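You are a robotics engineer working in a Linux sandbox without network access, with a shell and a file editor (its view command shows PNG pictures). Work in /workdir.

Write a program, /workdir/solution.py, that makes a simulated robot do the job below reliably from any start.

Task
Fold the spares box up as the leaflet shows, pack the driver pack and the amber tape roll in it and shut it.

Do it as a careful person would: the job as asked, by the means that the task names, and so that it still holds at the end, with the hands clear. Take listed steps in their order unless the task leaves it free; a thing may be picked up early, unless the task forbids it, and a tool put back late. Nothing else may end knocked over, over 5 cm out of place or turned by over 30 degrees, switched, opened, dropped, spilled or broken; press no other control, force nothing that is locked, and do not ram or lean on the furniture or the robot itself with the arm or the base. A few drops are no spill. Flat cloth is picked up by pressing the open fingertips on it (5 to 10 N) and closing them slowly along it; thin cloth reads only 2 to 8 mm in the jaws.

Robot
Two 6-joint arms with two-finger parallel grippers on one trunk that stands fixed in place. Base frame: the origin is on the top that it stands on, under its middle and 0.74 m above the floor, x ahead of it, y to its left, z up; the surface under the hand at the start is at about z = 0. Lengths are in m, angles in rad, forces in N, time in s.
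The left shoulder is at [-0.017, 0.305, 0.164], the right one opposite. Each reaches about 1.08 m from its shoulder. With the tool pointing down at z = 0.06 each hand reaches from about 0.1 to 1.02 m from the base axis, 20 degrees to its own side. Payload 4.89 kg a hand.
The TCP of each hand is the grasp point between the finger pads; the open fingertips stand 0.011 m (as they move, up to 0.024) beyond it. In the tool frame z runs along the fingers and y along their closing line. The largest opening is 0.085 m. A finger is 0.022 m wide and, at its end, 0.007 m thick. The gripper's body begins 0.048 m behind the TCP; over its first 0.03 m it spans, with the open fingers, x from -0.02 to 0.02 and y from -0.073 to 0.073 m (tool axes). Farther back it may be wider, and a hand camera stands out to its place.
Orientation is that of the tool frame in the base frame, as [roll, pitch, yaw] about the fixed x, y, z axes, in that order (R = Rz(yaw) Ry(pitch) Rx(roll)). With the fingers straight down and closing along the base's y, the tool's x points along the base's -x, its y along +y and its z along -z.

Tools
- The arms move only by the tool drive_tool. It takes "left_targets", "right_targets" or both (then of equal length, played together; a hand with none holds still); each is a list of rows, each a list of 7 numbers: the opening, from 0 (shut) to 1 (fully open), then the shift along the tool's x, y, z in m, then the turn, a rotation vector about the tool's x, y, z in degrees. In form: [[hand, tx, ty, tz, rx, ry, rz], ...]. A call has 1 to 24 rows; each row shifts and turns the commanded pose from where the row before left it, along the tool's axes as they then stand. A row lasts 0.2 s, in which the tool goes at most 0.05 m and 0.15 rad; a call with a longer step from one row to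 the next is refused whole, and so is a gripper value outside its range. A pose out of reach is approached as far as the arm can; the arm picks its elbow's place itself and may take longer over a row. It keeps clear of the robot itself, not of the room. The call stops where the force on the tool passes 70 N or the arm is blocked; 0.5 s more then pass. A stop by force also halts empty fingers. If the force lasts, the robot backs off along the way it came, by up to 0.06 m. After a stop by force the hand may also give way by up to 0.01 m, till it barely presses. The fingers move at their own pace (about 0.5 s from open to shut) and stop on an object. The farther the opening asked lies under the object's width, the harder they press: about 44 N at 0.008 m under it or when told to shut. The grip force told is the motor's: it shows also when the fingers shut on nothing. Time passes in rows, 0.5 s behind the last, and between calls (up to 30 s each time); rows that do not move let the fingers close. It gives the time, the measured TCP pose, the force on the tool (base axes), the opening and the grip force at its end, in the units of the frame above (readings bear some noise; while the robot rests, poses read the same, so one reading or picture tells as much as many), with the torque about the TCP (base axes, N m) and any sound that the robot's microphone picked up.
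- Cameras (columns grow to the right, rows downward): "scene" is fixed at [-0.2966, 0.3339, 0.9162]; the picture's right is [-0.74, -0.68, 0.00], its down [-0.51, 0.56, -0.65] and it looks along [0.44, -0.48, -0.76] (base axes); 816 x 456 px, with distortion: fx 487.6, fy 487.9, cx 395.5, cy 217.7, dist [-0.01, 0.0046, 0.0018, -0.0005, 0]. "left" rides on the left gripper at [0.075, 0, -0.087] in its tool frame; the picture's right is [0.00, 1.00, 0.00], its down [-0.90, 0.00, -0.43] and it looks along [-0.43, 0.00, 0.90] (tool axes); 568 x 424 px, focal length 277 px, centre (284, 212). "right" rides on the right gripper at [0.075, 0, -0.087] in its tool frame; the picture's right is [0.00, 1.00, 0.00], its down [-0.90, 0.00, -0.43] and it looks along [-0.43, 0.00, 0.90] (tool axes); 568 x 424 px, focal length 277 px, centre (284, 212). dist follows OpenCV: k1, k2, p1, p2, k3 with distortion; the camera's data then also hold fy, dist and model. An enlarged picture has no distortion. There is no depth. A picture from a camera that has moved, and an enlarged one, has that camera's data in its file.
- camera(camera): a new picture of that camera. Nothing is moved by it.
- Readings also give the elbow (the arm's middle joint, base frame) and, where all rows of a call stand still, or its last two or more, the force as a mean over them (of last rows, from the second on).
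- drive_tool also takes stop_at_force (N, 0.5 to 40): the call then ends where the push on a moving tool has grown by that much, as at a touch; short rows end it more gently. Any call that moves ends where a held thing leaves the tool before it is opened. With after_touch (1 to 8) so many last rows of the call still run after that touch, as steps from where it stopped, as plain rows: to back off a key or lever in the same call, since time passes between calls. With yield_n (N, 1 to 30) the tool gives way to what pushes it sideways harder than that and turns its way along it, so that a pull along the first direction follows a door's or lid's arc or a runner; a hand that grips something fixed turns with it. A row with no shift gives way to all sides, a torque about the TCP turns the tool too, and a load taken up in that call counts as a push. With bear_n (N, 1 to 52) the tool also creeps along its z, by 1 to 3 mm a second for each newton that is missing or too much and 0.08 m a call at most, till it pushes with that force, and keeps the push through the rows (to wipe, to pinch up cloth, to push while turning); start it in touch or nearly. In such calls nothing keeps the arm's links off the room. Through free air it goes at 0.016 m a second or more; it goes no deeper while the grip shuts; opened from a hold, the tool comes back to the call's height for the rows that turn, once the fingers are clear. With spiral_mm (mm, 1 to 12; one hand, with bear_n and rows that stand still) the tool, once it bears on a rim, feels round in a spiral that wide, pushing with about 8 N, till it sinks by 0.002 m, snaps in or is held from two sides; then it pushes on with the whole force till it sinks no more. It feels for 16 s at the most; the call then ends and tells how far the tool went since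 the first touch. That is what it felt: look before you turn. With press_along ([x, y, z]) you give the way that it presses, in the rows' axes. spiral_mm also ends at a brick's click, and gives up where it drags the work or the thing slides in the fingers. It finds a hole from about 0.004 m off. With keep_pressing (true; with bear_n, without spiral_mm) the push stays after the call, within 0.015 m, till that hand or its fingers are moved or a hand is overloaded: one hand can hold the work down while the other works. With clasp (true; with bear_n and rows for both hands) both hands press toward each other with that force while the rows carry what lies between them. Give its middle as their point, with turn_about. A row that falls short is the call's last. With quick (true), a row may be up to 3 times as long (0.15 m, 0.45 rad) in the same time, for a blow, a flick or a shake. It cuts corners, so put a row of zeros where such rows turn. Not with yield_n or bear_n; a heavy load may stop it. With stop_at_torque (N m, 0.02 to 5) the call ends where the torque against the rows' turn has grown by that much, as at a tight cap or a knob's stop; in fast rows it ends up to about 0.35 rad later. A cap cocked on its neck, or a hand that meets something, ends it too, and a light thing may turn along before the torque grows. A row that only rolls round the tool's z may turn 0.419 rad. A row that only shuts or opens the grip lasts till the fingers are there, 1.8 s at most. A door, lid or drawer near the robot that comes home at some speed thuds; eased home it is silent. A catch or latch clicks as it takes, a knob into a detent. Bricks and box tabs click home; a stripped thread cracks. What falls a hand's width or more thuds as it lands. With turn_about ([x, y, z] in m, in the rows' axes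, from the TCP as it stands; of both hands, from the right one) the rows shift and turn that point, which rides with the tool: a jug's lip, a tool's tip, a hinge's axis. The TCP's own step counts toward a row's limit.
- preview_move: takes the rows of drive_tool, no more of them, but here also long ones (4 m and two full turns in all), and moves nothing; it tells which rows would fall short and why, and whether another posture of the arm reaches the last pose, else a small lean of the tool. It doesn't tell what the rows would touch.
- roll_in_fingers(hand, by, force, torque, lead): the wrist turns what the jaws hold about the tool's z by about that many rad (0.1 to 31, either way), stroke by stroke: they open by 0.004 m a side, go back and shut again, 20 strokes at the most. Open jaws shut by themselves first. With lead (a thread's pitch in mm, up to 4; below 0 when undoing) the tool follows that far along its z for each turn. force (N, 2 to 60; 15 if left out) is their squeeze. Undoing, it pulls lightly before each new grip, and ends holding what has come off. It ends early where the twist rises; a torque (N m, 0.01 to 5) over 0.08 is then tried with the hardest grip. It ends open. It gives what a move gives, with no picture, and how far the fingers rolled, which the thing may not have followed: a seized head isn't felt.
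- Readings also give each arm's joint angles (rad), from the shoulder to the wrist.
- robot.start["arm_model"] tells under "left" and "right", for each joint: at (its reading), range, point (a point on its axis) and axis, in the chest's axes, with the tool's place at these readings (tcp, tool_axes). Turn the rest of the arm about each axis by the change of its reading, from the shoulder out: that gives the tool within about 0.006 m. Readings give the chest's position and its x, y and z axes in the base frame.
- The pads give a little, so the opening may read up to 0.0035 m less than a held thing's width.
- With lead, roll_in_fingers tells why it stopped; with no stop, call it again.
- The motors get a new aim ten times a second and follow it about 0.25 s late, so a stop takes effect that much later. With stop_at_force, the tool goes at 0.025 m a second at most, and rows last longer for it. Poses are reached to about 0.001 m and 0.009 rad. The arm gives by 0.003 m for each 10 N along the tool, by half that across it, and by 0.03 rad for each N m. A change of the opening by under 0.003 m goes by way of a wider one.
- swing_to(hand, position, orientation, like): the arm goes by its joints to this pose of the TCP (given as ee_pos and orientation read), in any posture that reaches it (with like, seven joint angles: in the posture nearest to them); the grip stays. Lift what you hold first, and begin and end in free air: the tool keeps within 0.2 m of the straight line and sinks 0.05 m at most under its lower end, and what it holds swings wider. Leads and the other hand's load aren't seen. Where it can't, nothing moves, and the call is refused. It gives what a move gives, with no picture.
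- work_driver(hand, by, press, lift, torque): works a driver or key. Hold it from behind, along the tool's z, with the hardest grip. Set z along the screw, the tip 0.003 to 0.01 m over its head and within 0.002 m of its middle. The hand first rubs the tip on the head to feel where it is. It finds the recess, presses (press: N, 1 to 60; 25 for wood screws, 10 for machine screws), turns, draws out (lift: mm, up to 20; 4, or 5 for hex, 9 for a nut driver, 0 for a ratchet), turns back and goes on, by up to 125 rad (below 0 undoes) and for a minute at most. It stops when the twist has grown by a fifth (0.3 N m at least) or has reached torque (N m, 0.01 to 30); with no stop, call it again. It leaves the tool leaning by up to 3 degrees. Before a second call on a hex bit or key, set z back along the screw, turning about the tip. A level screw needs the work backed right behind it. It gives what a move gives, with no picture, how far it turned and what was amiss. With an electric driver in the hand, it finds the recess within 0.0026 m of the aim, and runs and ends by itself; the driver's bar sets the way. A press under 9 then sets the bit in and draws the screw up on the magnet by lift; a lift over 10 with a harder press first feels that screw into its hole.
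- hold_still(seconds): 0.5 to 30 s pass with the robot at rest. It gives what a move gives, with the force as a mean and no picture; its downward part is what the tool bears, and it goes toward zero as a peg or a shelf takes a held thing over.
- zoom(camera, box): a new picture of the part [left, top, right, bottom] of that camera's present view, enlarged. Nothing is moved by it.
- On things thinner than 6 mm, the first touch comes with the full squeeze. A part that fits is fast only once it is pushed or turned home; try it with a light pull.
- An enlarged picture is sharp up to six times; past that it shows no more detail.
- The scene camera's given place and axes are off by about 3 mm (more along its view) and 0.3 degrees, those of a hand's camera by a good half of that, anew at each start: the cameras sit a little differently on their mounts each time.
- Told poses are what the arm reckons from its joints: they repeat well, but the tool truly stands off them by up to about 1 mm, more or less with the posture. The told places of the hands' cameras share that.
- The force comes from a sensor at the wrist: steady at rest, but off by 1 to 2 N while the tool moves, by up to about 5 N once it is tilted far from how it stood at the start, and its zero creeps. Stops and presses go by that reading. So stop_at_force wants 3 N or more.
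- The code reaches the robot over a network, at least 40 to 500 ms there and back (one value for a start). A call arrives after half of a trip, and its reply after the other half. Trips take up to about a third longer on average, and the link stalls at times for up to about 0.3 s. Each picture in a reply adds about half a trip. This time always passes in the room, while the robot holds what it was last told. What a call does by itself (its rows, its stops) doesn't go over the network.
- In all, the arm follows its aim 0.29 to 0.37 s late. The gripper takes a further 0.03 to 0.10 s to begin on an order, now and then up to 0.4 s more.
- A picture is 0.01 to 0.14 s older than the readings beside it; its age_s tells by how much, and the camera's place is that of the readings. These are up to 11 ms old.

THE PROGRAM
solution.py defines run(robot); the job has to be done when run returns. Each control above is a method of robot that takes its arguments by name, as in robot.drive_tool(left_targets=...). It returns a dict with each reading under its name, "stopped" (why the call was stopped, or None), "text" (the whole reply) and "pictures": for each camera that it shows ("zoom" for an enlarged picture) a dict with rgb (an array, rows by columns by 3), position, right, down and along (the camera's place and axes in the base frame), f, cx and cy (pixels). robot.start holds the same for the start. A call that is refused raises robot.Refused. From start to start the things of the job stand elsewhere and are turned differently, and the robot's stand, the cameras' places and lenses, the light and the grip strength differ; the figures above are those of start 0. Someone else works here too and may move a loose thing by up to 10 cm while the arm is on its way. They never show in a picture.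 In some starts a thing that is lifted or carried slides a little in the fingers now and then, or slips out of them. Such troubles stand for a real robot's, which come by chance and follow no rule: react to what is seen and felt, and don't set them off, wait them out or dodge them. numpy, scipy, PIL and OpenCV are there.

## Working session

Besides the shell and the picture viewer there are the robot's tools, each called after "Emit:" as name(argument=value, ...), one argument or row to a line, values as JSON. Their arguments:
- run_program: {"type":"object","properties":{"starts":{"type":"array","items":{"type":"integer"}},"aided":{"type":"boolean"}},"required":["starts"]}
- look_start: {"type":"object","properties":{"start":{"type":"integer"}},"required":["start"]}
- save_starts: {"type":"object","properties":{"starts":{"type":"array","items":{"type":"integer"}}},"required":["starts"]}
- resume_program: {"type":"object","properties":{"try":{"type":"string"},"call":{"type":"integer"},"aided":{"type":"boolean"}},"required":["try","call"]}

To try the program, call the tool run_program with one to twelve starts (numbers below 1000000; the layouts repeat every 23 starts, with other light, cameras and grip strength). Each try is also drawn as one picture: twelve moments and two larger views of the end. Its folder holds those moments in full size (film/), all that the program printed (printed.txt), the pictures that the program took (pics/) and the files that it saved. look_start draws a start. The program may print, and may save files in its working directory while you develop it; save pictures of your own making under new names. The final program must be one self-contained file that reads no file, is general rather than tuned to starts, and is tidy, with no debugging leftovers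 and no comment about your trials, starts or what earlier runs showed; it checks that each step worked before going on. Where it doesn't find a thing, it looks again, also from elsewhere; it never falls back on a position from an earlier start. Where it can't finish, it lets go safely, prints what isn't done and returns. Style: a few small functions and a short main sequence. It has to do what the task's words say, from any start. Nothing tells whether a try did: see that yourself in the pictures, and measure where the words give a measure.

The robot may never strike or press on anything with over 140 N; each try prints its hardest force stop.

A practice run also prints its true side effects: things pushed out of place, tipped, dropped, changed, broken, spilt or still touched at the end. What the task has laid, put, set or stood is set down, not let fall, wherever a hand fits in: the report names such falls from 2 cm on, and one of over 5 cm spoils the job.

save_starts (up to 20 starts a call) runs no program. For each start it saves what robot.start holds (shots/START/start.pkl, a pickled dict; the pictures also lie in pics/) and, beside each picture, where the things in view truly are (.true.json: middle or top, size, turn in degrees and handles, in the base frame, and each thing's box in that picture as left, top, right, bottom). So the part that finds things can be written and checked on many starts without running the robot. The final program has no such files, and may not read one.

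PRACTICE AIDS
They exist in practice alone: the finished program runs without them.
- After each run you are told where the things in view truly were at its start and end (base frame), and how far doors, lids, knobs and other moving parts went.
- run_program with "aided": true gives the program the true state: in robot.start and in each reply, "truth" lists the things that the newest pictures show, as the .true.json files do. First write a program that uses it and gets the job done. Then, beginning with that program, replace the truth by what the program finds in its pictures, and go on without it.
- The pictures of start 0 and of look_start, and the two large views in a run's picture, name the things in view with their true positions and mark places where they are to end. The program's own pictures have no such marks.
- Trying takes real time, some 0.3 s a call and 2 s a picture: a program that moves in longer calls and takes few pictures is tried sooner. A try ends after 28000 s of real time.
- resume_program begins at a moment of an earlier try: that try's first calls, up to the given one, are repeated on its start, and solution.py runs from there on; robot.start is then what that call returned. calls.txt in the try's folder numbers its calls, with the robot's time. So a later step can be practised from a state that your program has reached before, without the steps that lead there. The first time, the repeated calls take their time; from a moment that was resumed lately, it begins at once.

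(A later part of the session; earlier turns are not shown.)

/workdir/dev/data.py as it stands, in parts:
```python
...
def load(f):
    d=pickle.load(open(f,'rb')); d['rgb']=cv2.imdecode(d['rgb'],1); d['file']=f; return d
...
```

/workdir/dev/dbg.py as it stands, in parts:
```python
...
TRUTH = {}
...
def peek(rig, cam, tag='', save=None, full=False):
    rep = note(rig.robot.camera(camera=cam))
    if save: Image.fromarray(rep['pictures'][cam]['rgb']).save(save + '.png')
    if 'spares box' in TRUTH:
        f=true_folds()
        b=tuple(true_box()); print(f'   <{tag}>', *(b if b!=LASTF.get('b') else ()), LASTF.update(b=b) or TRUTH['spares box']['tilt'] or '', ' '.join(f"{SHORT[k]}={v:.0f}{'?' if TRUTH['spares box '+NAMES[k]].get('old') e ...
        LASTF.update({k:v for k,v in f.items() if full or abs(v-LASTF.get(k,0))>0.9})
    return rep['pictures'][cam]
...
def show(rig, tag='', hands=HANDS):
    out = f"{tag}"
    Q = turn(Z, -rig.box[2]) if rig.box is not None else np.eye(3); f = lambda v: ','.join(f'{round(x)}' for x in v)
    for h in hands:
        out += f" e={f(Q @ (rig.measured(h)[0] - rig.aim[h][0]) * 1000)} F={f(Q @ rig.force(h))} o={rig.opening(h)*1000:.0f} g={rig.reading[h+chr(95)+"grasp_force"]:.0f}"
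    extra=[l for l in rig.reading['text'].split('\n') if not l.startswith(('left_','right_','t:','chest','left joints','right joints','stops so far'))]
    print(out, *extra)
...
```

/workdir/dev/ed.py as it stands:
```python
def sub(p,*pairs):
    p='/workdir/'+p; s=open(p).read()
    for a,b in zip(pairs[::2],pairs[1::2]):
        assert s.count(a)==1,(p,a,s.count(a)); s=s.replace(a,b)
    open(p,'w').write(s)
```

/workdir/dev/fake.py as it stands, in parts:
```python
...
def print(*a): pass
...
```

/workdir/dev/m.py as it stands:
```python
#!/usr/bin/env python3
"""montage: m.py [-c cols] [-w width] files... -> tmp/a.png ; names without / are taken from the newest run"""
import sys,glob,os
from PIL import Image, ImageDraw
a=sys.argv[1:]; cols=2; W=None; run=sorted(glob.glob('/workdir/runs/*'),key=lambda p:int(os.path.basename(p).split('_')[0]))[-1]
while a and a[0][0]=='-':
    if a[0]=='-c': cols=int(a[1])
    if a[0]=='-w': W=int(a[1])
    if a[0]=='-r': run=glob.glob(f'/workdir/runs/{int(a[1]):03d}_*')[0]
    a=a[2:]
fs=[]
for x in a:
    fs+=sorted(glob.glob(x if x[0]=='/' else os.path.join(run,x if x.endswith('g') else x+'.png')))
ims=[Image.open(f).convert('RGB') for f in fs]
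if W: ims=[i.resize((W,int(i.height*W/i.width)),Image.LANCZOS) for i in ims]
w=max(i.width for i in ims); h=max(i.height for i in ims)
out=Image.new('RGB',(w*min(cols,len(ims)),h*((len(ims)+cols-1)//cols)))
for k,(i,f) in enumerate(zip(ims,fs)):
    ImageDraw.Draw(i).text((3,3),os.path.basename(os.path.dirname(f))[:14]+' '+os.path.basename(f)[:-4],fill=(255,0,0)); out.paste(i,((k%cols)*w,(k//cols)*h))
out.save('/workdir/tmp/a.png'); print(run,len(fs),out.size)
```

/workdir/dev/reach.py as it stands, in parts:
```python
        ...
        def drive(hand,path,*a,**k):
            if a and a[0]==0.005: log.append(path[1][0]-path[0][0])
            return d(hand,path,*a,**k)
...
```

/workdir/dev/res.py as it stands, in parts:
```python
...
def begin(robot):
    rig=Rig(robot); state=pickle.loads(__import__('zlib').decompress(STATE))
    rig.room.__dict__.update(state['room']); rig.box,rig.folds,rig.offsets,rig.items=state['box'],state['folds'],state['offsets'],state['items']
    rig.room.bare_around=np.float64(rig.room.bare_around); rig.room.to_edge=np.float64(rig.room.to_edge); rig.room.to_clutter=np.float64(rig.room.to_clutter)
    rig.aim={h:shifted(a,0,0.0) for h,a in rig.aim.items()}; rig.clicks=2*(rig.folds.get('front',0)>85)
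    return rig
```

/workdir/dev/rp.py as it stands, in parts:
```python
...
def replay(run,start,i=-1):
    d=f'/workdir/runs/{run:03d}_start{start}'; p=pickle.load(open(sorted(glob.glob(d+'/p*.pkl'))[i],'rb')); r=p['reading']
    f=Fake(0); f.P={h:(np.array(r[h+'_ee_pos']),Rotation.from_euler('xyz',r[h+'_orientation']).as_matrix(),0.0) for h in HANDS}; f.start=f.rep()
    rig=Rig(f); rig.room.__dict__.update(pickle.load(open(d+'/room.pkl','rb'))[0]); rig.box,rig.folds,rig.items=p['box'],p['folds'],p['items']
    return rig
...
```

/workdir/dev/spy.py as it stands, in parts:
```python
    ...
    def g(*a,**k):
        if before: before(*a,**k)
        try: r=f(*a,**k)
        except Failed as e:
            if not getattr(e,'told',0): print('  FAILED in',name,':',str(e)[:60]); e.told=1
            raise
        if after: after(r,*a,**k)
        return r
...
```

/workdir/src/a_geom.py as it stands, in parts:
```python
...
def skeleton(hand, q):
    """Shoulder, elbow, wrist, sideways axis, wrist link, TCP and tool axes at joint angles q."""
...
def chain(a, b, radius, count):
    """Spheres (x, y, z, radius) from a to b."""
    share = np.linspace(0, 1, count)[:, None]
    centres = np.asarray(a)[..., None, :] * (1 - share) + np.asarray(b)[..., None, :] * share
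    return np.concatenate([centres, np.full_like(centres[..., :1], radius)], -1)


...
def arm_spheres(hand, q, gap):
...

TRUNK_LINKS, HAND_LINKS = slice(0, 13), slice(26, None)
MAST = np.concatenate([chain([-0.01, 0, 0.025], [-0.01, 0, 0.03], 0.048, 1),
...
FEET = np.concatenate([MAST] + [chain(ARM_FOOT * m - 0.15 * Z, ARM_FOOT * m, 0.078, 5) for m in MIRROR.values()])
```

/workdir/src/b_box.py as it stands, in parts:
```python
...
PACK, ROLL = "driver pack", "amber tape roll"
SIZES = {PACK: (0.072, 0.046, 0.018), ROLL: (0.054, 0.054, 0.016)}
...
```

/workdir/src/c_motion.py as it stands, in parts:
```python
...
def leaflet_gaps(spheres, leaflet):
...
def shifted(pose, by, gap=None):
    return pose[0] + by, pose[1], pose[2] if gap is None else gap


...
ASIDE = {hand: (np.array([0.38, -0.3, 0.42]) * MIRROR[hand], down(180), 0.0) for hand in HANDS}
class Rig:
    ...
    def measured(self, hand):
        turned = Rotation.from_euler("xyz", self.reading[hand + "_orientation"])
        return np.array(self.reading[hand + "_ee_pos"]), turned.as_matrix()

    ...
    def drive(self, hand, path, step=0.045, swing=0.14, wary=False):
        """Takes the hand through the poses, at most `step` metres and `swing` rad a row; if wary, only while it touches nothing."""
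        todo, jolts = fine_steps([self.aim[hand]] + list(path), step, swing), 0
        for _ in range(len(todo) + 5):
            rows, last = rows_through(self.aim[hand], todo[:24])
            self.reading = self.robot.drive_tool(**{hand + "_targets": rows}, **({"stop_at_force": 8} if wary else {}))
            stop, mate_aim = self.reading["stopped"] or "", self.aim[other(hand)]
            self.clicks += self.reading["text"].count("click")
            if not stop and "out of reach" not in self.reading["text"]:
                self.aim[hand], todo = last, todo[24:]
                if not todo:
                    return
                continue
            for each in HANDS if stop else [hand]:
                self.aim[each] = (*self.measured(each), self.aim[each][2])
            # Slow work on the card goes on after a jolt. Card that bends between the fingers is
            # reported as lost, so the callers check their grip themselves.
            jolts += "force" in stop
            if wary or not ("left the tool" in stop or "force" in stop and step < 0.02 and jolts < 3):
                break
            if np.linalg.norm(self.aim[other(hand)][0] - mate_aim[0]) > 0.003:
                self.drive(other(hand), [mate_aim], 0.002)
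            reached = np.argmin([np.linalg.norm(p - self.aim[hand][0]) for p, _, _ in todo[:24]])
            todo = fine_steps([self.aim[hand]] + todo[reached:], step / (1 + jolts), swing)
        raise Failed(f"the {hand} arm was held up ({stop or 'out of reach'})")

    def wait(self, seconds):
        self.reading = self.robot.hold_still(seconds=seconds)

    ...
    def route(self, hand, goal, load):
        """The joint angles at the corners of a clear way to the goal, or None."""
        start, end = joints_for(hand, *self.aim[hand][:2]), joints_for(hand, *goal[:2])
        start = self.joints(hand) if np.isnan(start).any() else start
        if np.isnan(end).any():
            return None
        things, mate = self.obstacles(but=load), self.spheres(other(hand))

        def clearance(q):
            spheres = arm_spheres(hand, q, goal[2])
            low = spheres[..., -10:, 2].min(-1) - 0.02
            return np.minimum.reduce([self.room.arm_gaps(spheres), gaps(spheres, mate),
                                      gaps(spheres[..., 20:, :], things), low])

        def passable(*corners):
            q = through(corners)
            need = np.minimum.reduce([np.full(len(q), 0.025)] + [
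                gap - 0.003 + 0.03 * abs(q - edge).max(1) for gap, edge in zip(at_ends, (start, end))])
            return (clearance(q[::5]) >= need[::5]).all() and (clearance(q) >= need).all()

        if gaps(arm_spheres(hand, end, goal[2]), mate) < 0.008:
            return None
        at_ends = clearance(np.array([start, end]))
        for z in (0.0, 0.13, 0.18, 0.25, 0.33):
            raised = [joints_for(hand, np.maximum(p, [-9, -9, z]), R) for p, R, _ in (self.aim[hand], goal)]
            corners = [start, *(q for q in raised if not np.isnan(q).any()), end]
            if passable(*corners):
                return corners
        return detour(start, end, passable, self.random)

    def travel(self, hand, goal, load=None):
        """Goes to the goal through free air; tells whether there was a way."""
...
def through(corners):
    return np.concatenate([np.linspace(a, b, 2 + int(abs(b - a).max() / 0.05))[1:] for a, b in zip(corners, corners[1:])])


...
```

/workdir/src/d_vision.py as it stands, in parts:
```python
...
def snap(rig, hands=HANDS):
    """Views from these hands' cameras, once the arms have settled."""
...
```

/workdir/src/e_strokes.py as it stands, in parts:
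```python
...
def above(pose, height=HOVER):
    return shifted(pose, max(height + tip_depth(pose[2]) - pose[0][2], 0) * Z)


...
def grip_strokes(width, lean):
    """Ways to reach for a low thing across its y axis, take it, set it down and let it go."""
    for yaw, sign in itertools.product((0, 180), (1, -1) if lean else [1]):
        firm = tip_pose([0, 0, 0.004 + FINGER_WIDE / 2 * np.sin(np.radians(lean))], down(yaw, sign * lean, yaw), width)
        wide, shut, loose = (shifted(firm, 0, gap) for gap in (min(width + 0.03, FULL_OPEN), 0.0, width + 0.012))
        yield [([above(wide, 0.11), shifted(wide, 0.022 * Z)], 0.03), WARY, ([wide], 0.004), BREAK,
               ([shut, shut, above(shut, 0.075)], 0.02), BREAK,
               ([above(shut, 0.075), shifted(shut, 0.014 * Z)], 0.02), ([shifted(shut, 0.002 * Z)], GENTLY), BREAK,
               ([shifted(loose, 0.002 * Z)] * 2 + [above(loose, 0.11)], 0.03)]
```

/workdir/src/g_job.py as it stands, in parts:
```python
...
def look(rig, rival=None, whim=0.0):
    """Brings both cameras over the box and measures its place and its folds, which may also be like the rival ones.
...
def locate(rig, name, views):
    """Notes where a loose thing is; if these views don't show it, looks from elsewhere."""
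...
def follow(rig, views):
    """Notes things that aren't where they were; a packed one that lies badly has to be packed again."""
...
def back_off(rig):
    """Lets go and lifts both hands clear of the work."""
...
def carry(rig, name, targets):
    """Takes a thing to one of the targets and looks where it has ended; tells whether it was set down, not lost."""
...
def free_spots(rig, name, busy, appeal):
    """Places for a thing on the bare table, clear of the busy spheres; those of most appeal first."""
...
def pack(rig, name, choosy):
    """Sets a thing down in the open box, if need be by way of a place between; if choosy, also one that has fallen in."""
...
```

```bash
cd /workdir/dev && ./at 121 103 "carry driver pack" 4 && cat > t4.py <<'EOF'

def _run(robot):
    rig=begin(robot); h='left'
    def tell(tag):
        peek(rig,'right'); peek(rig,h,save=tag); t=TRUTH.get(PACK); show(rig,tag,[h]); print('   ',rig.reading['t'],t and (np.array(t['centre'])-rig.measured(h)[0],t['yaw'],t['tilt'],t.get('old')))
    tell('a'); rig.wait(3); tell('b')
    p=rig.aim[h]
    for k in range(4):
        rig.drive(h,[shifted(p,0.03*Z+0.06*X*(1-k%2))]); tell('c%d'%k)
EOF
./b spy state res t4
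```

```text
477 1167.8 s camera carry driver pack [  0.377   0.169 135.513] {'side-': 90, 'side+': 90, 'front ear-': 90, 'front ear+': 90, 'back ear-': 90, 'back ear+': 88, 'front': 90, 'rim': 90, 'inner': 89, 'wing-': 93, 'wing+': 94, 'flap': 69, 'back': 7}
```

Emit:
resume_program(
  try="121_start103",
  call=485,
  aided=true,
)

```text
start 103: the program ran to its end; ended at 1201 s after 17 calls; force stops 0; side effects: box driver is still touched; picture: runs/122_start103/film.png
truly, at the start (base frame, m): spares box middle [0.087, -0.202, 0.002], turned 150.0 degrees; driver pack middle [0.162, 0.053, 0.009], turned 115.0 degrees; spares box inside top [0.086, -0.203, 0.003], turned 150.0 degrees; amber tape roll middle [0.163, 0.164, 0.008], turned 148.0 degrees; box leaflet middle [0.431, -0.23, 0.133], turned -98.0 degrees; motor carton middle [0.63, -0.74, 0.06], turned -94.0 degrees; spares box left side middle [0.183, -0.259, 0.002], turned to 0.0 degrees (shut 90.0, open 0.0)
truly, at the end (base frame, m): spares box middle [0.377, 0.17, 0.002], turned 135.0 degrees; driver pack middle [0.341, 0.38, 0.111], turned 116.0 degrees; spares box inside top [0.376, 0.169, 0.003], turned 135.0 degrees; amber tape roll middle [0.52, 0.42, 0.008], turned 161.0 degrees; spares box right side middle [0.316, 0.231, 0.027], turned to 89.7 degrees (shut 90.0, open 0.0); spares box wall top middle [0.432, 0.226, 0.052], turned to 93.1 degrees (shut 90.0, open 0.0); spares box front wall middle [0.435, 0.228, 0.027], turned to 89.5 degrees (shut 90.0, open 0.0); spares box inner wall middle [0.43, 0.223, 0.027], turned to 86.0 degrees (shut 90.0, open 0.0); spares box right back ear middle [0.281, 0.154, 0.027], turned to 88.6 degrees (shut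 90.0, open 0.0); spares box left side middle [0.439, 0.109, 0.027], turned to 89.7 degrees (shut 90.0, open 0.0); spares box back wall middle [0.302, 0.094, 0.005], turned to 8.6 degrees (shut 90.0, open 0.0); spares box left back ear middle [0.363, 0.073, 0.027], turned to 88.4 degrees (shut 90.0, open 0.0); box leaflet middle [0.431, -0.23, 0.133], turned -98.0 degrees; spares box right lid wing middle [0.173, 0.077, 0.037], turned to 94.1 degrees (shut 90.0, open 0.0); spares box lid middle [0.231, 0.021, 0.017], turned to -2.6 degrees (shut 90.0, open 0.0); spares box left lid wing middle [0.289, -0.037, 0.037], turned to 90.5 degrees (shut 90.0, open 0.0)
truly, parts that move: spares box left side turns from 90 (shut) to 0 (open) degrees: 0 at the start, 0 to 143.1 on the way, 89.7 at the end; spares box left front ear turns from 90 (shut) to 0 (open) degrees: -0 at the start, -19.4 to 146.9 on the way, 89.6 at the end; spares box inner wall turns from 90 (shut) to 0 (open) degrees: -0 at the start, -0 to 100.4 on the way, 86 at the end; spares box wall top turns from 90 (shut) to 0 (open) degrees: -0 at the start, -0 to 97.4 on the way, 93.1 at the end; spares box front wall turns from 90 (shut) to 0 (open) degrees: -0 at the start, -1.1 to 90.3 on the way, 89.5 at the end; spares box right side turns from 90 (shut) to 0 (open) degrees: 0 at the start, 0 to 143.6 on the way, 89.7 at the end; spares box back wall turns from 90 (shut) to 0 (open) degrees: -0 at the start, -0.5 to 38.8 on the way, 8.6 at the end; spares box right front ear turns from 90 (shut) to 0 (open) degrees: -0 at the start, -20.8 to 138.4 on the way, 89.6 at the end
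```

```bash
cd /workdir && cat runs/122_start103/log.txt | cut -c1-220; python3 dev/m.py -c 3 -w 420 /workdir/runs/122_start103/{a,b,c0,c1,c2,c3}.png
```

```text
   <> 0.377 0.17 135.0  S-=90 S+=90 FE-=90 FE+=90 BE-=88 BE+=89 FR=90 RIM=93 IN=86 BK=9 LID=-3? W+=94
   <>  
a e=0,0,0 F=1,1,-2 o=48 g=22
    1184.9 (array([ 0.0003, -0.0002, -0.0158]), 116.0, 0, None)
   <>  
   <>  
b e=0,0,0 F=0,1,-1 o=48 g=21
    1189.9 (array([ 0.0002, -0.0003, -0.0158]), 116.0, 0, None)
   <>  
   <>  
c0 e=0,0,0 F=1,1,-1 o=48 g=21
    1192.4 (array([ 0.    ,  0.    , -0.0159]), 116.0, 0, None)
   <>  
   <>  
c1 e=0,0,0 F=0,1,-1 o=48 g=21
    1194.9 (array([-0.0001,  0.0005, -0.0155]), 116.0, 0, None)
   <>  
   <>  
c2 e=-1,0,0 F=1,2,-1 o=48 g=22
    1197.5 (array([-0.0001,  0.0002, -0.016 ]), 116.0, 0, None)
   <>  
   <>  
c3 e=0,0,-1 F=0,1,-1 o=48 g=21
    1200.0 (array([-0.0002,  0.0007, -0.0162]), 116.0, 0, None)
end t 1200.0 cpu 2
/workdir/runs/122_start103 6 (1260, 626)
```

```bash
cd /workdir/dev && cat > t4.py <<'EOF'

def _run(robot):
    rig=begin(robot); name=PACK
    follow(rig,look(rig))
    spots = free_spots(rig, name, FEET, lambda ball: -np.linalg.norm(ball[0, :2] - rig.box[:2]))
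    carry(rig,name,spots); follow(rig,look(rig))
    pack(rig,name,True); look(rig)
EOF
./b spy state res t4
```

```text
(no output)
```

Emit:
resume_program(
  try="121_start103",
  call=490,
  aided=true,
)

```text
start 103: the program ran to its end; ended at 1310 s after 57 calls; force stops 0; side effects: box driver was dropped, not set down; driver pack was let fall 20 cm into its place; picture: runs/123_start103/film.png
truly, at the start (base frame, m): spares box middle [0.087, -0.202, 0.002], turned 150.0 degrees; driver pack middle [0.162, 0.053, 0.009], turned 115.0 degrees; spares box inside top [0.086, -0.203, 0.003], turned 150.0 degrees; amber tape roll middle [0.163, 0.164, 0.008], turned 148.0 degrees; box leaflet middle [0.431, -0.23, 0.133], turned -98.0 degrees; motor carton middle [0.63, -0.74, 0.06], turned -94.0 degrees; spares box left side middle [0.183, -0.259, 0.002], turned to 0.0 degrees (shut 90.0, open 0.0)
truly, at the end (base frame, m): spares box middle [0.38, 0.164, 0.009], turned 136.0 degrees; driver pack middle [0.286, 0.078, 0.012], turned 103.0 degrees; spares box inside top [0.379, 0.162, 0.011], turned 136.0 degrees; amber tape roll middle [0.52, 0.42, 0.008], turned 161.0 degrees; spares box wall top middle [0.431, 0.216, 0.067], turned to 93.1 degrees (shut 90.0, open 0.0); spares box inner wall middle [0.43, 0.215, 0.042], turned to 86.1 degrees (shut 90.0, open 0.0); spares box front wall middle [0.435, 0.22, 0.043], turned to 89.5 degrees (shut 90.0, open 0.0); spares box left front ear middle [0.474, 0.178, 0.042], turned to 89.6 degrees (shut 90.0, open 0.0); spares box left side middle [0.44, 0.101, 0.035], turned to 89.7 degrees (shut 90.0, open 0.0); spares box right side middle [0.316, 0.223, 0.035], turned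 to 89.7 degrees (shut 90.0, open 0.0); spares box right back ear middle [0.282, 0.147, 0.027], turned to 88.5 degrees (shut 90.0, open 0.0); spares box left back ear middle [0.36, 0.059, 0.027], turned to 72.5 degrees (shut 90.0, open 0.0); spares box back wall middle [0.305, 0.087, 0.002], turned to 5.6 degrees (shut 90.0, open 0.0); spares box left lid wing middle [0.29, -0.045, 0.021], turned to 90.5 degrees (shut 90.0, open 0.0); spares box right lid wing middle [0.174, 0.069, 0.021], turned to 94.1 degrees (shut 90.0, open 0.0); spares box lid middle [0.234, 0.014, 0.002], turned to -0.1 degrees (shut 90.0, open 0.0)
truly, parts that move: spares box left side turns from 90 (shut) to 0 (open) degrees: 0 at the start, 0 to 89.7 on the way, 89.7 at the end; spares box right side turns from 90 (shut) to 0 (open) degrees: 89.7 at the start, 89.7 to 89.7 on the way, 89.7 at the end; spares box wall top turns from 90 (shut) to 0 (open) degrees: 93.1 at the start, 93.1 to 93.1 on the way, 93.1 at the end; spares box front wall turns from 90 (shut) to 0 (open) degrees: 89.5 at the start, 89.5 to 89.5 on the way, 89.5 at the end; spares box inner wall turns from 90 (shut) to 0 (open) degrees: 86 at the start, 86 to 86.1 on the way, 86.1 at the end; spares box right back ear turns from 90 (shut) to 0 (open) degrees: 88.6 at the start, 88.5 to 88.6 on the way, 88.5 at the end; spares box back wall turns from 90 (shut) to 0 (open) degrees: 8.6 at the start, 4 to 8.6 on the way, 5.6 at the end; spares box left back ear turns from 90 (shut) to 0 (open) degrees: 88.4 at the start, 72.5 to 88.6 on the way, 72.5 at the end
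```

```bash
cd /workdir && cat runs/123_start103/log.txt | cut -c1-150
```

```text
   <t=1198 p1 0.377,0.169,136 n=2 a=1.00> e=-0.7,0.3,0.5 S-=90/90 S+=90/90 FE+=90/90 BE-=88/90 BE+=89/88 FR=90/90 RIM=93/90 IN=86/89 BK=9/7 LID=-3/0 W
# carry driver pack
   <plan> left [  0.34    0.379 117.   ] [  0.5   0.3 117. ] lean 0
    ! t=1203 left  heard: thud 
   <pack p4> [  0.31    0.078 103.2  ] -12.0,5.8,0.2
   <plan> left [  0.31    0.078 193.2  ] [  0.5   0.3 207. ] lean 30
   <pack p5> [  0.31    0.092 101.8  ] 1.6,2.7,-1.2
   <plan> left [  0.31    0.092 101.8  ] [  0.5   0.3 117. ] lean 15
   <pack p6> [  0.314   0.089 102.8  ] -2.2,-0.5,-0.2
   <pack p7> [ 0.317  0.084 91.4  ] -7.5,-1.3,-11.6
   <t=1260 p9 0.380,0.173,136 n=2 a=0.95> e=0.9,-5.4,0.7 BE-=72/90 FL=69/60
   <plan> left [ 0.5  0.3 91.4] [  0.352   0.189 135.713] lean 0
   <plan> left [ 0.54  0.26 91.4 ] [  0.352   0.189 135.713] lean 0
   <plan> left [ 0.54  0.08 91.4 ] [  0.352   0.189 135.713] lean 0
   <plan> right [ 0.3   0.34 91.4 ] [  0.352   0.189 135.713] lean 0
   <plan> left [ 0.58  0.22 91.4 ] [  0.352   0.189 135.713] lean 0
   <plan> left [ 0.58  0.12 91.4 ] [  0.352   0.189 135.713] lean 0
   <plan> left [ 0.4   0.38 91.4 ] [  0.352   0.189 135.713] lean 0
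   <plan> left [ 0.34  0.38 91.4 ] [  0.352   0.189 135.713] lean 0
   <plan> right [ 0.26  0.3  91.4 ] [  0.352   0.189 135.713] lean 0
   <plan> left [ 0.58  0.3  91.4 ] [  0.352   0.189 135.713] lean 0
   <plan> left [ 0.62  0.18 91.4 ] [  0.352   0.189 135.713] lean 0
   <plan> left [ 0.22  0.26 91.4 ] [  0.352   0.189 135.713] lean 15
   <plan> left [ 0.62  0.26 91.4 ] [  0.352   0.189 135.713] lean 0
   <plan> left [ 0.62  0.08 91.4 ] [  0.352   0.189 135.713] lean 0
   <plan> left [ 0.14  0.18 91.4 ] [  0.352   0.189 135.713] lean 15
   <plan> left [ 0.18  0.22 91.4 ] [  0.352   0.189 135.713] lean 15
   <plan> left [ 0.62  0.34 91.4 ] [  0.352   0.189 135.713] lean 0
   <plan> left [ 0.64  0.02 91.4 ] [  0.352   0.189 135.713] lean 0
   <plan> right [ 0.26  0.38 91.4 ] [  0.352   0.189 135.713] lean 0
   <plan> left [ 0.08  0.18 91.4 ] [  0.352   0.189 135.713] lean 15
   <plan> right [ 0.22 -0.18 91.4 ] [  0.352   0.189 135.713] lean 0
   <plan> left [ 0.3   0.42 91.4 ] [  0.352   0.189 315.713] lean 30
   <plan> right [ 0.16 -0.16 91.4 ] [  0.352   0.189 135.713] lean 0
   <plan> left [ 0.12  0.24 91.4 ] [  0.352   0.189 135.713] lean 15
   <plan> left [ 0.38  0.44 91.4 ] [  0.352   0.189 135.713] lean 0
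   <plan> left [ 0.22  0.34 91.4 ] [  0.352   0.189 135.713] lean 30
   <plan> left [ 0.02  0.18 91.4 ] [  0.352   0.189 135.713] lean 15
   <plan> left [ 0.08  0.12 91.4 ] [  0.352   0.189 135.713] lean 0
   <plan> left [ 0.18  0.3  91.4 ] [  0.352   0.189 135.713] lean 30
   <plan> right [ 0.22 -0.24 91.4 ] [  0.352   0.189 135.713] lean 15
   <plan> right [ 0.1  -0.18 91.4 ] [  0.352   0.189 135.713] lean 15
   <plan> right [ 0.12 -0.12 91.4 ] [  0.352   0.189 135.713] lean 0
   <plan> right [ 0.16 -0.22 91.4 ] [  0.352   0.189 135.713] lean 15
   <plan> left [ 0.06  0.24 91.4 ] [  0.352   0.189 135.713] lean 15
   <plan> right [ 0.04 -0.18 91.4 ] [  0.352   0.189 135.713] lean 15
# carry driver pack
   <plan> left [  0.317   0.084 181.4  ] [  0.5   0.3 181.4] lean 15
   <pack p10> [ 0.321  0.091 98.8  ] -1.6,-6.8,-4.2
   <plan> left [ 0.321  0.091 98.8  ] [ 0.5  0.3 91.4] lean 15
   <pack p11> [  0.31    0.087 116.8  ] -3.0,4.8,13.8
   <plan> right [  0.31    0.087 116.8  ] [ 0.22 -0.18 91.4 ] lean 30
   <pack p12> [  0.314   0.086 103.8  ] -4.9,1.1,0.8
    ! t=1294 right stopped in row 17 (right hand): the force on the tool changed by as mu [0.31   0.0957 0.0753]
   <pack p13> [ 0.29   0.056 14.   ] -22.3,1.1,-89.0
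  lost
   <t=1308 p15 0.381,0.165,136 n=2 a=0.95> e=-0.2,-1.5,-0.5 FE-=90/90 BK=6/1
end t 1308.5 cpu 9
```

```bash
cd /workdir/dev && cat > t4.py <<'EOF'

def _run(robot):
    rig=begin(robot); name=PACK; h='left'; p=rig.aim[h]
    over=(np.array([0.358,0.2,0.13]),p[1],0.0)
    rig.drive(h,[shifted(p,0.03*Z),over]); rig.drive(h,[shifted(over,0,0.07)]*3); back_off(rig)
    locate(rig,name,snap(rig,[h]))
    spots = free_spots(rig, name, FEET, lambda ball: -np.linalg.norm(ball[0, :2] - rig.box[:2]))
    carry(rig,name,spots); follow(rig,look(rig))
    pack(rig,name,True); look(rig)
EOF
./b spy state res t4
```

```text
(no output)
```

Emit:
resume_program(
  try="121_start103",
  call=485,
  aided=true,
)

```text
start 103: the program ran to its end; ended at 1258 s after 43 calls; force stops 0; side effects: box driver was dropped, not set down; driver pack was let fall 10 cm into its place; picture: runs/124_start103/film.png
truly, at the start (base frame, m): spares box middle [0.087, -0.202, 0.002], turned 150.0 degrees; driver pack middle [0.162, 0.053, 0.009], turned 115.0 degrees; spares box inside top [0.086, -0.203, 0.003], turned 150.0 degrees; amber tape roll middle [0.163, 0.164, 0.008], turned 148.0 degrees; box leaflet middle [0.431, -0.23, 0.133], turned -98.0 degrees; motor carton middle [0.63, -0.74, 0.06], turned -94.0 degrees; spares box left side middle [0.183, -0.259, 0.002], turned to 0.0 degrees (shut 90.0, open 0.0)
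truly, at the end (base frame, m): spares box middle [0.378, 0.17, 0.002], turned 135.0 degrees; driver pack middle [0.35, 0.185, 0.012], turned 134.0 degrees; spares box inside top [0.377, 0.169, 0.003], turned 135.0 degrees; amber tape roll middle [0.52, 0.42, 0.008], turned 161.0 degrees; spares box left back ear middle [0.364, 0.073, 0.027], turned to 88.3 degrees (shut 90.0, open 0.0); spares box right back ear middle [0.282, 0.155, 0.027], turned to 88.5 degrees (shut 90.0, open 0.0); spares box back wall middle [0.303, 0.094, 0.005], turned to 8.7 degrees (shut 90.0, open 0.0); spares box left lid wing middle [0.289, -0.036, 0.037], turned to 90.5 degrees (shut 90.0, open 0.0); spares box left side middle [0.44, 0.109, 0.027], turned to 89.7 degrees (shut 90.0, open 0.0); spares box lid middle [0.232, 0.022, 0.018], turned to -2.5 degrees (shut 90.0, open 0.0); spares box right lid wing middle [0.174, 0.078, 0.037], turned to 94.1 degrees (shut 90.0, open 0.0); spares box right side middle [0.317, 0.231, 0.027], turned to 89.7 degrees (shut 90.0, open 0.0); spares box wall top middle [0.434, 0.226, 0.052], turned to 93.1 degrees (shut 90.0, open 0.0); spares box lid flap middle [0.175, -0.036, 0.046], turned to 68.6 degrees (shut 90.0, open 0.0); spares box inner wall middle [0.431, 0.223, 0.027], turned to 86.0 degrees (shut 90.0, open 0.0); spares box front wall middle [0.436, 0.228, 0.027], turned to 89.5 degrees (shut 90.0, open 0.0)
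truly, parts that move: spares box left side turns from 90 (shut) to 0 (open) degrees: 0 at the start, 0 to 89.7 on the way, 89.7 at the end; spares box right side turns from 90 (shut) to 0 (open) degrees: 89.7 at the start, 89.7 to 89.7 on the way, 89.7 at the end; spares box wall top turns from 90 (shut) to 0 (open) degrees: 93.1 at the start, 93.1 to 93.1 on the way, 93.1 at the end; spares box front wall turns from 90 (shut) to 0 (open) degrees: 89.5 at the start, 89.5 to 89.5 on the way, 89.5 at the end; spares box inner wall turns from 90 (shut) to 0 (open) degrees: 86 at the start, 86 to 86 on the way, 86 at the end; spares box right back ear turns from 90 (shut) to 0 (open) degrees: 88.6 at the start, 88.5 to 88.6 on the way, 88.5 at the end; spares box back wall turns from 90 (shut) to 0 (open) degrees: 8.6 at the start, 8.6 to 8.7 on the way, 8.7 at the end; spares box left back ear turns from 90 (shut) to 0 (open) degrees: 88.4 at the start, 88.3 to 88.4 on the way, 88.3 at the end
```

```bash
cd /workdir && grep -v "<plan>" runs/124_start103/log.txt | cut -c1-150
```

```text
    ! t=1189 left  heard: thud 
   <pack p0> [  0.36    0.202 102.2  ] 1.6,-2.3,1.2
# carry driver pack
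   <pack p1> [  0.36    0.198 100.2  ] -2.3,-1.6,-0.8
   <pack p2> [  0.502   0.302 102.8  ] -0.4,-2.0,0.8
   <t=1223 p4 0.378,0.169,135 n=2 a=1.00> e=-0.7,0.6,0.1 S-=90/90 S+=90/90 FE+=90/90 BE-=88/90 BE+=88/88 FR=90/90 RIM=93/90 IN=86/89 BK=9/7 W-=90/92 W
# carry driver pack
   <pack p5> [  0.501   0.303 105.6  ] 0.8,-1.2,3.6
   <pack p6> [  0.351   0.188 134.6  ] 1.5,-2.8,0.6
   <t=1257 p8 0.378,0.169,135 n=2 a=1.00> e=-0.7,0.6,0.1 
end t 1257.2 cpu 4
```

```bash
cd /workdir && tail -22 runs/121_start110/log.txt | cut -c1-150; head -5 runs/121_start110/log.txt | cut -c1-200; cat dev/data.py | head -40; python3 - <<'EOF'
import pickle
for i in range(70,86):
    try: p=pickle.load(open(f'/workdir/runs/121_start110/p{i:03d}.pkl','rb'))
    except: break
    t=p['truth']['box leaflet']; r=p['reading']; print(i,p['cam'],r['t'],t['centre'],t.get('old'),r['left_ee_pos'],r['right_ee_pos'])
EOF
```

```text
# loosen
   <t=841 p71 0.263,-0.179,227 n=2 a=1.00> e=-0.9,1.5,-0.4 BK=8/6 LID=-3/0
# carry driver pack
   <plan> left [  0.179   0.327 135.8  ] [  0.32   0.32 135.8 ] lean 30
   <pack p72> [  0.18    0.324 224.2  ] 0.0,-1.4,0.2
   <pack p73> [ 0.32   0.321 45.8  ] 0.7,-2.1,-0.2
   <t=887 p75 0.263,-0.179,227 n=2 a=1.00> e=-0.9,1.5,-0.4 
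   <plan> left [ 0.32   0.321 45.8  ] [  0.247  -0.207 226.609] lean 0
# carry driver pack
   <plan> left [ 0.32   0.321 45.8  ] [  0.247  -0.207 226.609] lean 0
   <pack p76> [ 0.319  0.323 46.6  ] 1.4,-0.0,0.6
   <pack p77> [ 0.247 -0.211 45.6  ] 3.6,2.0,-1.4
   <t=930 p79 0.263,-0.179,227 n=2 a=1.00> e=-0.9,1.5,-0.4 
   <plan> right [0.255 0.223 0.   ] [  0.29   -0.15  226.609] lean 0
# carry amber tape roll
   <plan> right [0.255 0.223 0.   ] [  0.29   -0.15  226.609] lean 0
   <roll p80> [0.256 0.228 0.   ] -3.3,-3.0,-21.0
   <roll p81> [ 0.295 -0.148 15.6  ] 0.4,-0.9,-50.4
   <t=975 p83 0.262,-0.179,227 n=2 a=1.00> e=-0.6,1.1,-0.4 
# shut
   <t=1044 p87 0.261,-0.177,227 n=2 a=1.00> e=-0.9,1.2,-0.2 BK=87/88 LID=91/92 FL=88/78
end t 1043.6 cpu 61
   <t=68 p11 0.162,-0.045,173 n=2 a=0.99> e=-1.3,0.8,0.4 
   <pack p11> [ 0.179  0.327 45.8  ] 1.4,1.4,1.8
   <roll p11> [0.255 0.223 8.2  ] -0.6,1.3,-12.8
leaflet [  0.443  -0.095 290.4  ] -1.3,2.3,0.4 walls [-1.  1.] x -0.06 0.785 clutter 0 off [ 2.    0.75 -0.5 ] [ 0.75  0.   -1.  ]
# side-
from lay import *
np.set_printoptions(precision=3,suppress=True,linewidth=200)
def load(f):
    d=pickle.load(open(f,'rb')); d['rgb']=cv2.imdecode(d['rgb'],1); d['file']=f; return d
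def pics(run,start='*'): return [load(f) for f in sorted(glob.glob(f'/workdir/runs/{int(run):03d}_start{start}/p*.pkl'))]
def sheet_rgb(ims,c=3,w=None):
    w=w or ims[0].shape[1]; h=int(ims[0].shape[0]*w/ims[0].shape[1])
    sheet([cv2.resize(np.ascontiguousarray(i[:,:,::-1]),(w,h),interpolation=cv2.INTER_AREA) for i in ims],c)
if __name__=='__main__':
    P=pics(sys.argv[1],sys.argv[2]); idx=[int(a) for a in sys.argv[3:]] or range(len(P))
    sheet_rgb([cv2.putText(P[i]['rgb'].copy(),f"{i} {P[i]['tag']}",(5,15),0,0.5,(255,0,0)) for i in idx],3 if len(idx)!=4 else 2,520)
class Bag: pass
def views_of(P,offsets=None,leaflet=None):
    offsets=offsets or {h:np.zeros(3) for h in HANDS}; V=[]
    for p in P:
        h=p['cam']
        if h=='scene': continue
        r=p['reading']; sp=lambda h:arm_spheres(h,np.delete(r[h+'_joint angles'],2),r[h+'_opening'])
        v=View(p,offsets[h],np.r_[FEET,sp(h)[:23],sp(other(h))],r[h+'_opening']); v.hide_leaflet(leaflet); v.p=p; V.append(v)
    return V
NAMES = {'side-':'left side','side+':'right side','front ear-':'left front ear','front ear+':'right front ear','back ear-':'left back ear','back ear+':'right back ear','front':'front wall','rim':'wall top','inner':'inner wall','back':'back wall','lid':'lid','wing-':'left lid wing','wing+':'right lid wing','flap':'lid flap'}
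def truth(p):
    T=p['truth']; g=lambda n: None if n not in T else np.array([*T[n]['centre'][:2],T[n]['yaw']],float); L=g('box leaflet')
    return dict(box=g('spares box'),pack=g(PACK),roll=g(ROLL),leaflet=None if L is None else np.array([*place(L,[0,-0.0965,0])[:2],L[2]]),folds={k:T['spares box '+n]['now'] for k,n in NAMES.items() if 'spares box '+n in T})
def err(a,b,m=360):
    if a is None or b is None: return f'{a}/{b}'
    return '%.1f,%.1f,%.1f'%(*(1000*(a-b)[:2]),(a[2]-b[2]+m/2)%m-m/2)
def overlay(v,solids,name=None):
    im=v.p['rgb'].copy() if name is None else cv2.cvtColor(np.uint8(127+120*v.layers[name]),cv2.COLOR_GRAY2RGB)
    for c in solids: cv2.polylines(im,[cv2.convexHull(np.int32(16*v.project(c)))],True,(255,0,0),1,cv2.LINE_AA,4)
    return im
70 left 841.2 [0.532, -0.064, 0.133] 1 [0.2602, -0.0508, 0.2495] [0.3202, -0.2299, 0.2493]
71 right 841.2 [0.532, -0.064, 0.133] 1 [0.2602, -0.0508, 0.2495] [0.3202, -0.2299, 0.2493]
72 left 857.7 [0.532, -0.064, 0.133] None [0.1839, 0.3214, 0.1207] [0.3796, -0.2997, 0.42]
73 left 874.9 [0.532, -0.064, 0.133] None [0.3248, 0.315, 0.1211] [0.3795, -0.2997, 0.42]
74 left 887.2 [0.532, -0.064, 0.133] 1 [0.2593, -0.0502, 0.2497] [0.3206, -0.2297, 0.2496]
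75 right 887.2 [0.532, -0.064, 0.133] 1 [0.2593, -0.0502, 0.2497] [0.3206, -0.2297, 0.2496]
76 left 896.4 [0.532, -0.064, 0.133] None [0.3198, 0.3205, 0.1244] [0.3801, -0.2998, 0.42]
77 left 922.2 [0.532, -0.064, 0.133] 1 [0.2465, -0.2074, 0.1285] [0.3801, -0.2998, 0.42]
78 left 930.1 [0.532, -0.064, 0.133] 1 [0.1996, -0.1206, 0.3596] [0.321, -0.2296, 0.2495]
79 right 930.1 [0.532, -0.064, 0.133] 1 [0.1996, -0.1206, 0.3596] [0.321, -0.2296, 0.2495]
80 right 947.3 [0.536, -0.068, 0.133] None [0.3796, 0.2992, 0.4201] [0.2563, 0.2231, 0.12]
81 right 967.2 [0.536, -0.068, 0.133] 1 [0.3797, 0.2991, 0.4201] [0.2912, -0.1499, 0.1266]
82 left 974.8 [0.536, -0.068, 0.133] 1 [0.2595, -0.0504, 0.2497] [0.321, -0.2297, 0.2499]
83 right 974.8 [0.536, -0.068, 0.133] 1 [0.2595, -0.0504, 0.2497] [0.321, -0.2297, 0.2499]
84 left 983.9 [0.536, -0.068, 0.133] 1 [0.1703, -0.0932, 0.1581] [0.5004, -0.4032, 0.1536]
85 right 983.9 [0.536, -0.068, 0.133] 1 [0.1703, -0.0932, 0.1581] [0.5004, -0.4032, 0.1536]
```

```bash
cd /workdir/dev && awk '$2>895 && $2<948' ../runs/121_start110/calls.txt | tr '\n' ';' | sed 's/drive_tool/d/g'; echo; cat > /tmp/q.py <<'EOF'
from rp import *
def pose(i,h,gap=0.0):
    r=pickle.load(open(f'/workdir/runs/121_start110/p{i:03d}.pkl','rb'))['reading']
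    return np.array(r[h+'_ee_pos']),Rotation.from_euler('xyz',r[h+'_orientation']).as_matrix(),gap
for a,b,h,load,gap in [(76,77,'left',PACK,0),(77,78,'left',None,0),(77,78,'right',None,0),(78,80,'left',None,0),(78,80,'right',None,0.084)]:
  for seed in range(3):
    rig=replay(121,110,a); rig.random=np.random.default_rng(seed); goal=pose(b,h,gap)
    if (a,h)==(78,'right'): rig.travel('left',ASIDE['left'])
    if (a,h)==(77,'right'): rig.travel('left',pose(78,'left'))
    if load: rig.drive(h,[shifted(rig.aim[h],-0.026*Z,0.0)]); goal=shifted(goal,-0.03*Z)
    c=rig.route(h,goal,load)
    if not c: print(a,b,h,'none'); continue
    q=through(c); S=arm_spheres(h,q,0.046 if load else gap); g=leaflet_gaps(S[:,:,None],rig.room.leaflet); i,j=np.unravel_index(g.argmin(),g.shape)
    print(a,b,h,len(c),len(q),round(g.min(),3),j,S[i,j],skeleton(h,q[i])[5],q[i])
EOF
PYTHONPATH=. python3 /tmp/q.py
```

```text
385 895.1 s d;386 896.4 s hold_still;387 896.7 s camera;388 898.6 s d;389 899.9 s hold_still;390 901.9 s d;391 904.2 s d;392 909.9 s d;393 913.9 s d;394 915.6 s d;395 918.2 s d;396 920.9 s d;397 922.2 s hold_still;398 922.5 s camera;399 925.8 s d;400 928.8 s d;401 930.1 s hold_still;402 930.3 s camera;403 930.8 s camera;404 937.3 s d;405 938.3 s d;406 944.0 s d;407 946.0 s d;408 947.3 s hold_still;409 947.5 s camera;Traceback (most recent call last):
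  File "/tmp/q.py", line 1, in <module>
    from rp import *
  File "/workdir/dev/rp.py", line 1, in <module>
    exec(open('/workdir/dev/fake.py').read().split("if __name__=='__main__'")[0])
    ~~~~^^^^^^^^^^^^^^^^^^^^^^^^^^^^^^^^^^^^^^^^^^^^^^^^^^^^^^^^^^^^^^^^^^^^^^^^^
  File "<string>", line 2, in <module>
  File "<string>", line 2, in <module>
ModuleNotFoundError: No module named 'cv2'
```

```bash
cd /workdir/dev && cp /tmp/q.py q.py && python3 q.py
```

```text
76 77 left 4 41 0.013 46 [0.412 0.128 0.136 0.012] [0.395 0.108 0.147] [ 0.453  0.001  2.106  2.107  1.57  -0.272]
76 77 left 4 41 0.013 46 [0.412 0.128 0.136 0.012] [0.395 0.108 0.147] [ 0.453  0.001  2.106  2.107  1.57  -0.272]
76 77 left 4 41 0.013 46 [0.412 0.128 0.136 0.012] [0.395 0.108 0.147] [ 0.453  0.001  2.106  2.107  1.57  -0.272]
77 78 left 4 13 0.217 24 [ 0.326 -0.051  0.37   0.045] [ 0.247 -0.207  0.129] [ 1.075  0.462  1.569  2.031  1.569 -1.252]
77 78 left 4 13 0.217 24 [ 0.326 -0.051  0.37   0.045] [ 0.247 -0.207  0.129] [ 1.075  0.462  1.569  2.031  1.569 -1.252]
77 78 left 4 13 0.217 24 [ 0.326 -0.051  0.37   0.045] [ 0.247 -0.207  0.129] [ 1.075  0.462  1.569  2.031  1.569 -1.252]
77 78 right 4 13 0.242 41 [ 0.324 -0.232  0.236  0.012] [ 0.321 -0.23   0.249] [ 0.207 -0.475  2.175  1.701  1.577 -0.578]
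77 78 right 4 13 0.242 41 [ 0.324 -0.232  0.236  0.012] [ 0.321 -0.23   0.249] [ 0.207 -0.475  2.175  1.701  1.577 -0.578]
77 78 right 4 13 0.242 41 [ 0.324 -0.232  0.236  0.012] [ 0.321 -0.23   0.249] [ 0.207 -0.475  2.175  1.701  1.577 -0.578]
78 80 left 4 27 0.168 46 [0.387 0.157 0.398 0.012] [0.384 0.155 0.412] [ 0.359 -0.209  1.59   1.38   1.569 -0.488]
78 80 left 4 27 0.168 46 [0.387 0.157 0.398 0.012] [0.384 0.155 0.412] [ 0.359 -0.209  1.59   1.38   1.569 -0.488]
78 80 left 4 27 0.168 46 [0.387 0.157 0.398 0.012] [0.384 0.155 0.412] [ 0.359 -0.209  1.59   1.38   1.569 -0.488]
78 80 right 4 32 0.077 41 [0.376 0.112 0.199 0.012] [0.346 0.077 0.2  ] [ 0.815  0.214  1.715  1.93   1.574 -1.619]
78 80 right 4 32 0.077 41 [0.376 0.112 0.199 0.012] [0.346 0.077 0.2  ] [ 0.815  0.214  1.715  1.93   1.574 -1.619]
78 80 right 4 32 0.077 41 [0.376 0.112 0.199 0.012] [0.346 0.077 0.2  ] [ 0.815  0.214  1.715  1.93   1.574 -1.619]
```

```bash
cd /workdir/dev && cat > e3.py <<'EOF'
from ed import sub
sub('src/c_motion.py','''            spheres = arm_spheres(hand, q, goal[2])
            low =''','''            spheres = laden_spheres(hand, q, SIZES[load][1]) if load else arm_spheres(hand, q, goal[2])
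            low =''',
'''for z in (0.0, 0.13, 0.18, 0.25, 0.33):''','''for z in (0.11 if load else 0.0, 0.13, 0.18, 0.25, 0.33):''')
sub('src/a_geom.py','''TRUNK_LINKS, HAND_LINKS =''','''def laden_spheres(hand, q, gap):
    """The arm with a thing in its jaws."""
    tcp, axes = skeleton(hand, q)[5:]
    return np.concatenate([arm_spheres(hand, q, gap), chain(tcp - 0.03 * axes[..., 0], tcp + 0.03 * axes[..., 0], 0.027, 3)], -2)


TRUNK_LINKS, HAND_LINKS =''')
sub('src/e_strokes.py','''([above(shut, 0.075), shifted(shut, 0.014 * Z)], 0.02)''','''([above(shut, 0.05), shifted(shut, 0.014 * Z)], 0.02)''')
EOF
python3 e3.py; python3 q.py | head -3; grep -h "^leaflet" ../runs/*_start{1,24,70,93}/log.txt | cut -c1-90; grep -v "<plan>" ../runs/121_start93/log.txt | tail -26 | cut -c1-130; python3 data.py 121 93 0 1 2 3 4 5 6 7 8 9 10 11; python3 m.py -c 1 -w 1100 /workdir/tmp/a.png
```

```text
76 77 left 4 49 0.057 46 [0.408 0.13  0.221 0.012] [0.39  0.11  0.232] [ 0.453 -0.101  1.963  1.863  1.57  -0.272]
76 77 left 4 49 0.057 46 [0.408 0.13  0.221 0.012] [0.39  0.11  0.232] [ 0.453 -0.101  1.963  1.863  1.57  -0.272]
76 77 left 4 49 0.057 46 [0.408 0.13  0.221 0.012] [0.39  0.11  0.232] [ 0.453 -0.101  1.963  1.863  1.57  -0.272]
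leaflet None None walls [-1.     0.505] x -0.07 0.3 clutter 1 off [0. 1. 0.] [ 2.25  2.   
leaflet None None walls [-1.     0.505] x -0.07 0.295 clutter 1 off [-0.5   0.75  0.  ] [ 
leaflet None None walls [-1.     0.505] x -0.07 0.295 clutter 1 off [0.25 1.25 0.5 ] [ 2.5
leaflet None None walls [-1.     0.505] x -0.07 0.295 clutter 1 off [-0.5  0.5  0.5] [ 2.5
leaflet None None walls [-1.     0.505] x -0.07 0.3 clutter 1 off [0.25 0.   0.5 ] [-2.   
leaflet None None walls [-1.     0.505] x -0.07 0.3 clutter 1 off [-0.25 -0.5   0.5 ] [-2.
leaflet None None walls [-1.     0.505] x -0.07 0.3 clutter 1 off [-1.   0.5 -0.5] [-1.   
leaflet None None walls [-1.     0.505] x -0.07 0.3 clutter 0 off [-0.75  1.    0.  ] [ 1.
# wing-
   <t=936 p83 0.244,-0.277,384 n=2 a=0.99> e=2.2,1.4,0.2 W-=95/96
# slide
   <goal> [  0.228  -0.285 422.749]
   <t=967 p87 0.225,-0.286,423 n=2 a=0.99> e=1.3,1.2,-0.5 
# flap
   <t=1010 p91 0.226,-0.287,423 n=2 a=0.99> e=0.8,0.8,-0.5 FL=66/70
# slide
   <goal> [  0.163  -0.141 482.378]
   <t=1040 p95 0.162,-0.140,482 n=2 a=0.99> e=2.2,0.8,0.4 
# loosen
   <t=1071 p99 0.197,-0.105,484 n=2 a=0.99> e=2.4,-0.0,-0.0 BK=23/14 LID=-12/0 W+=89/92
# carry driver pack
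   <pack p100> [  0.214  -0.6   161.   ] 0.7,-1.9,0.0
   <pack p101> [  0.173  -0.078 -54.4  ] 5.0,-3.4,1.6
   <t=1113 p103 0.198,-0.103,484 n=2 a=0.99> e=3.2,-0.6,-0.0 BK=20/12 LID=-14/0
# carry amber tape roll
   <roll p104> [ 0.115 -0.651  4.8  ] -0.9,-1.8,-21.2
   <roll p107> [ 0.216 -0.134  9.8  ] -0.6,3.1,-50.2
   <t=1172 p109 0.198,-0.106,484 n=2 a=1.00> e=0.8,0.7,0.2 BK=20/9 LID=-14/0
# slide
   <goal> [  0.178  -0.088 472.793]
   <t=1206 p113 0.178,-0.086,473 n=2 a=1.00> e=3.4,-0.5,0.2 RIM=88/90 IN=92/89 BK=20/9 LID=-14/0
# shut
   <t=1271 p117 0.181,-0.086,473 n=2 a=0.99> e=1.8,-0.4,-0.0 BK=88/88 LID=92/92 FL=87/78
end t 1271.3 cpu 84
/workdir/runs/124_start103 1 (1100, 1094)
```

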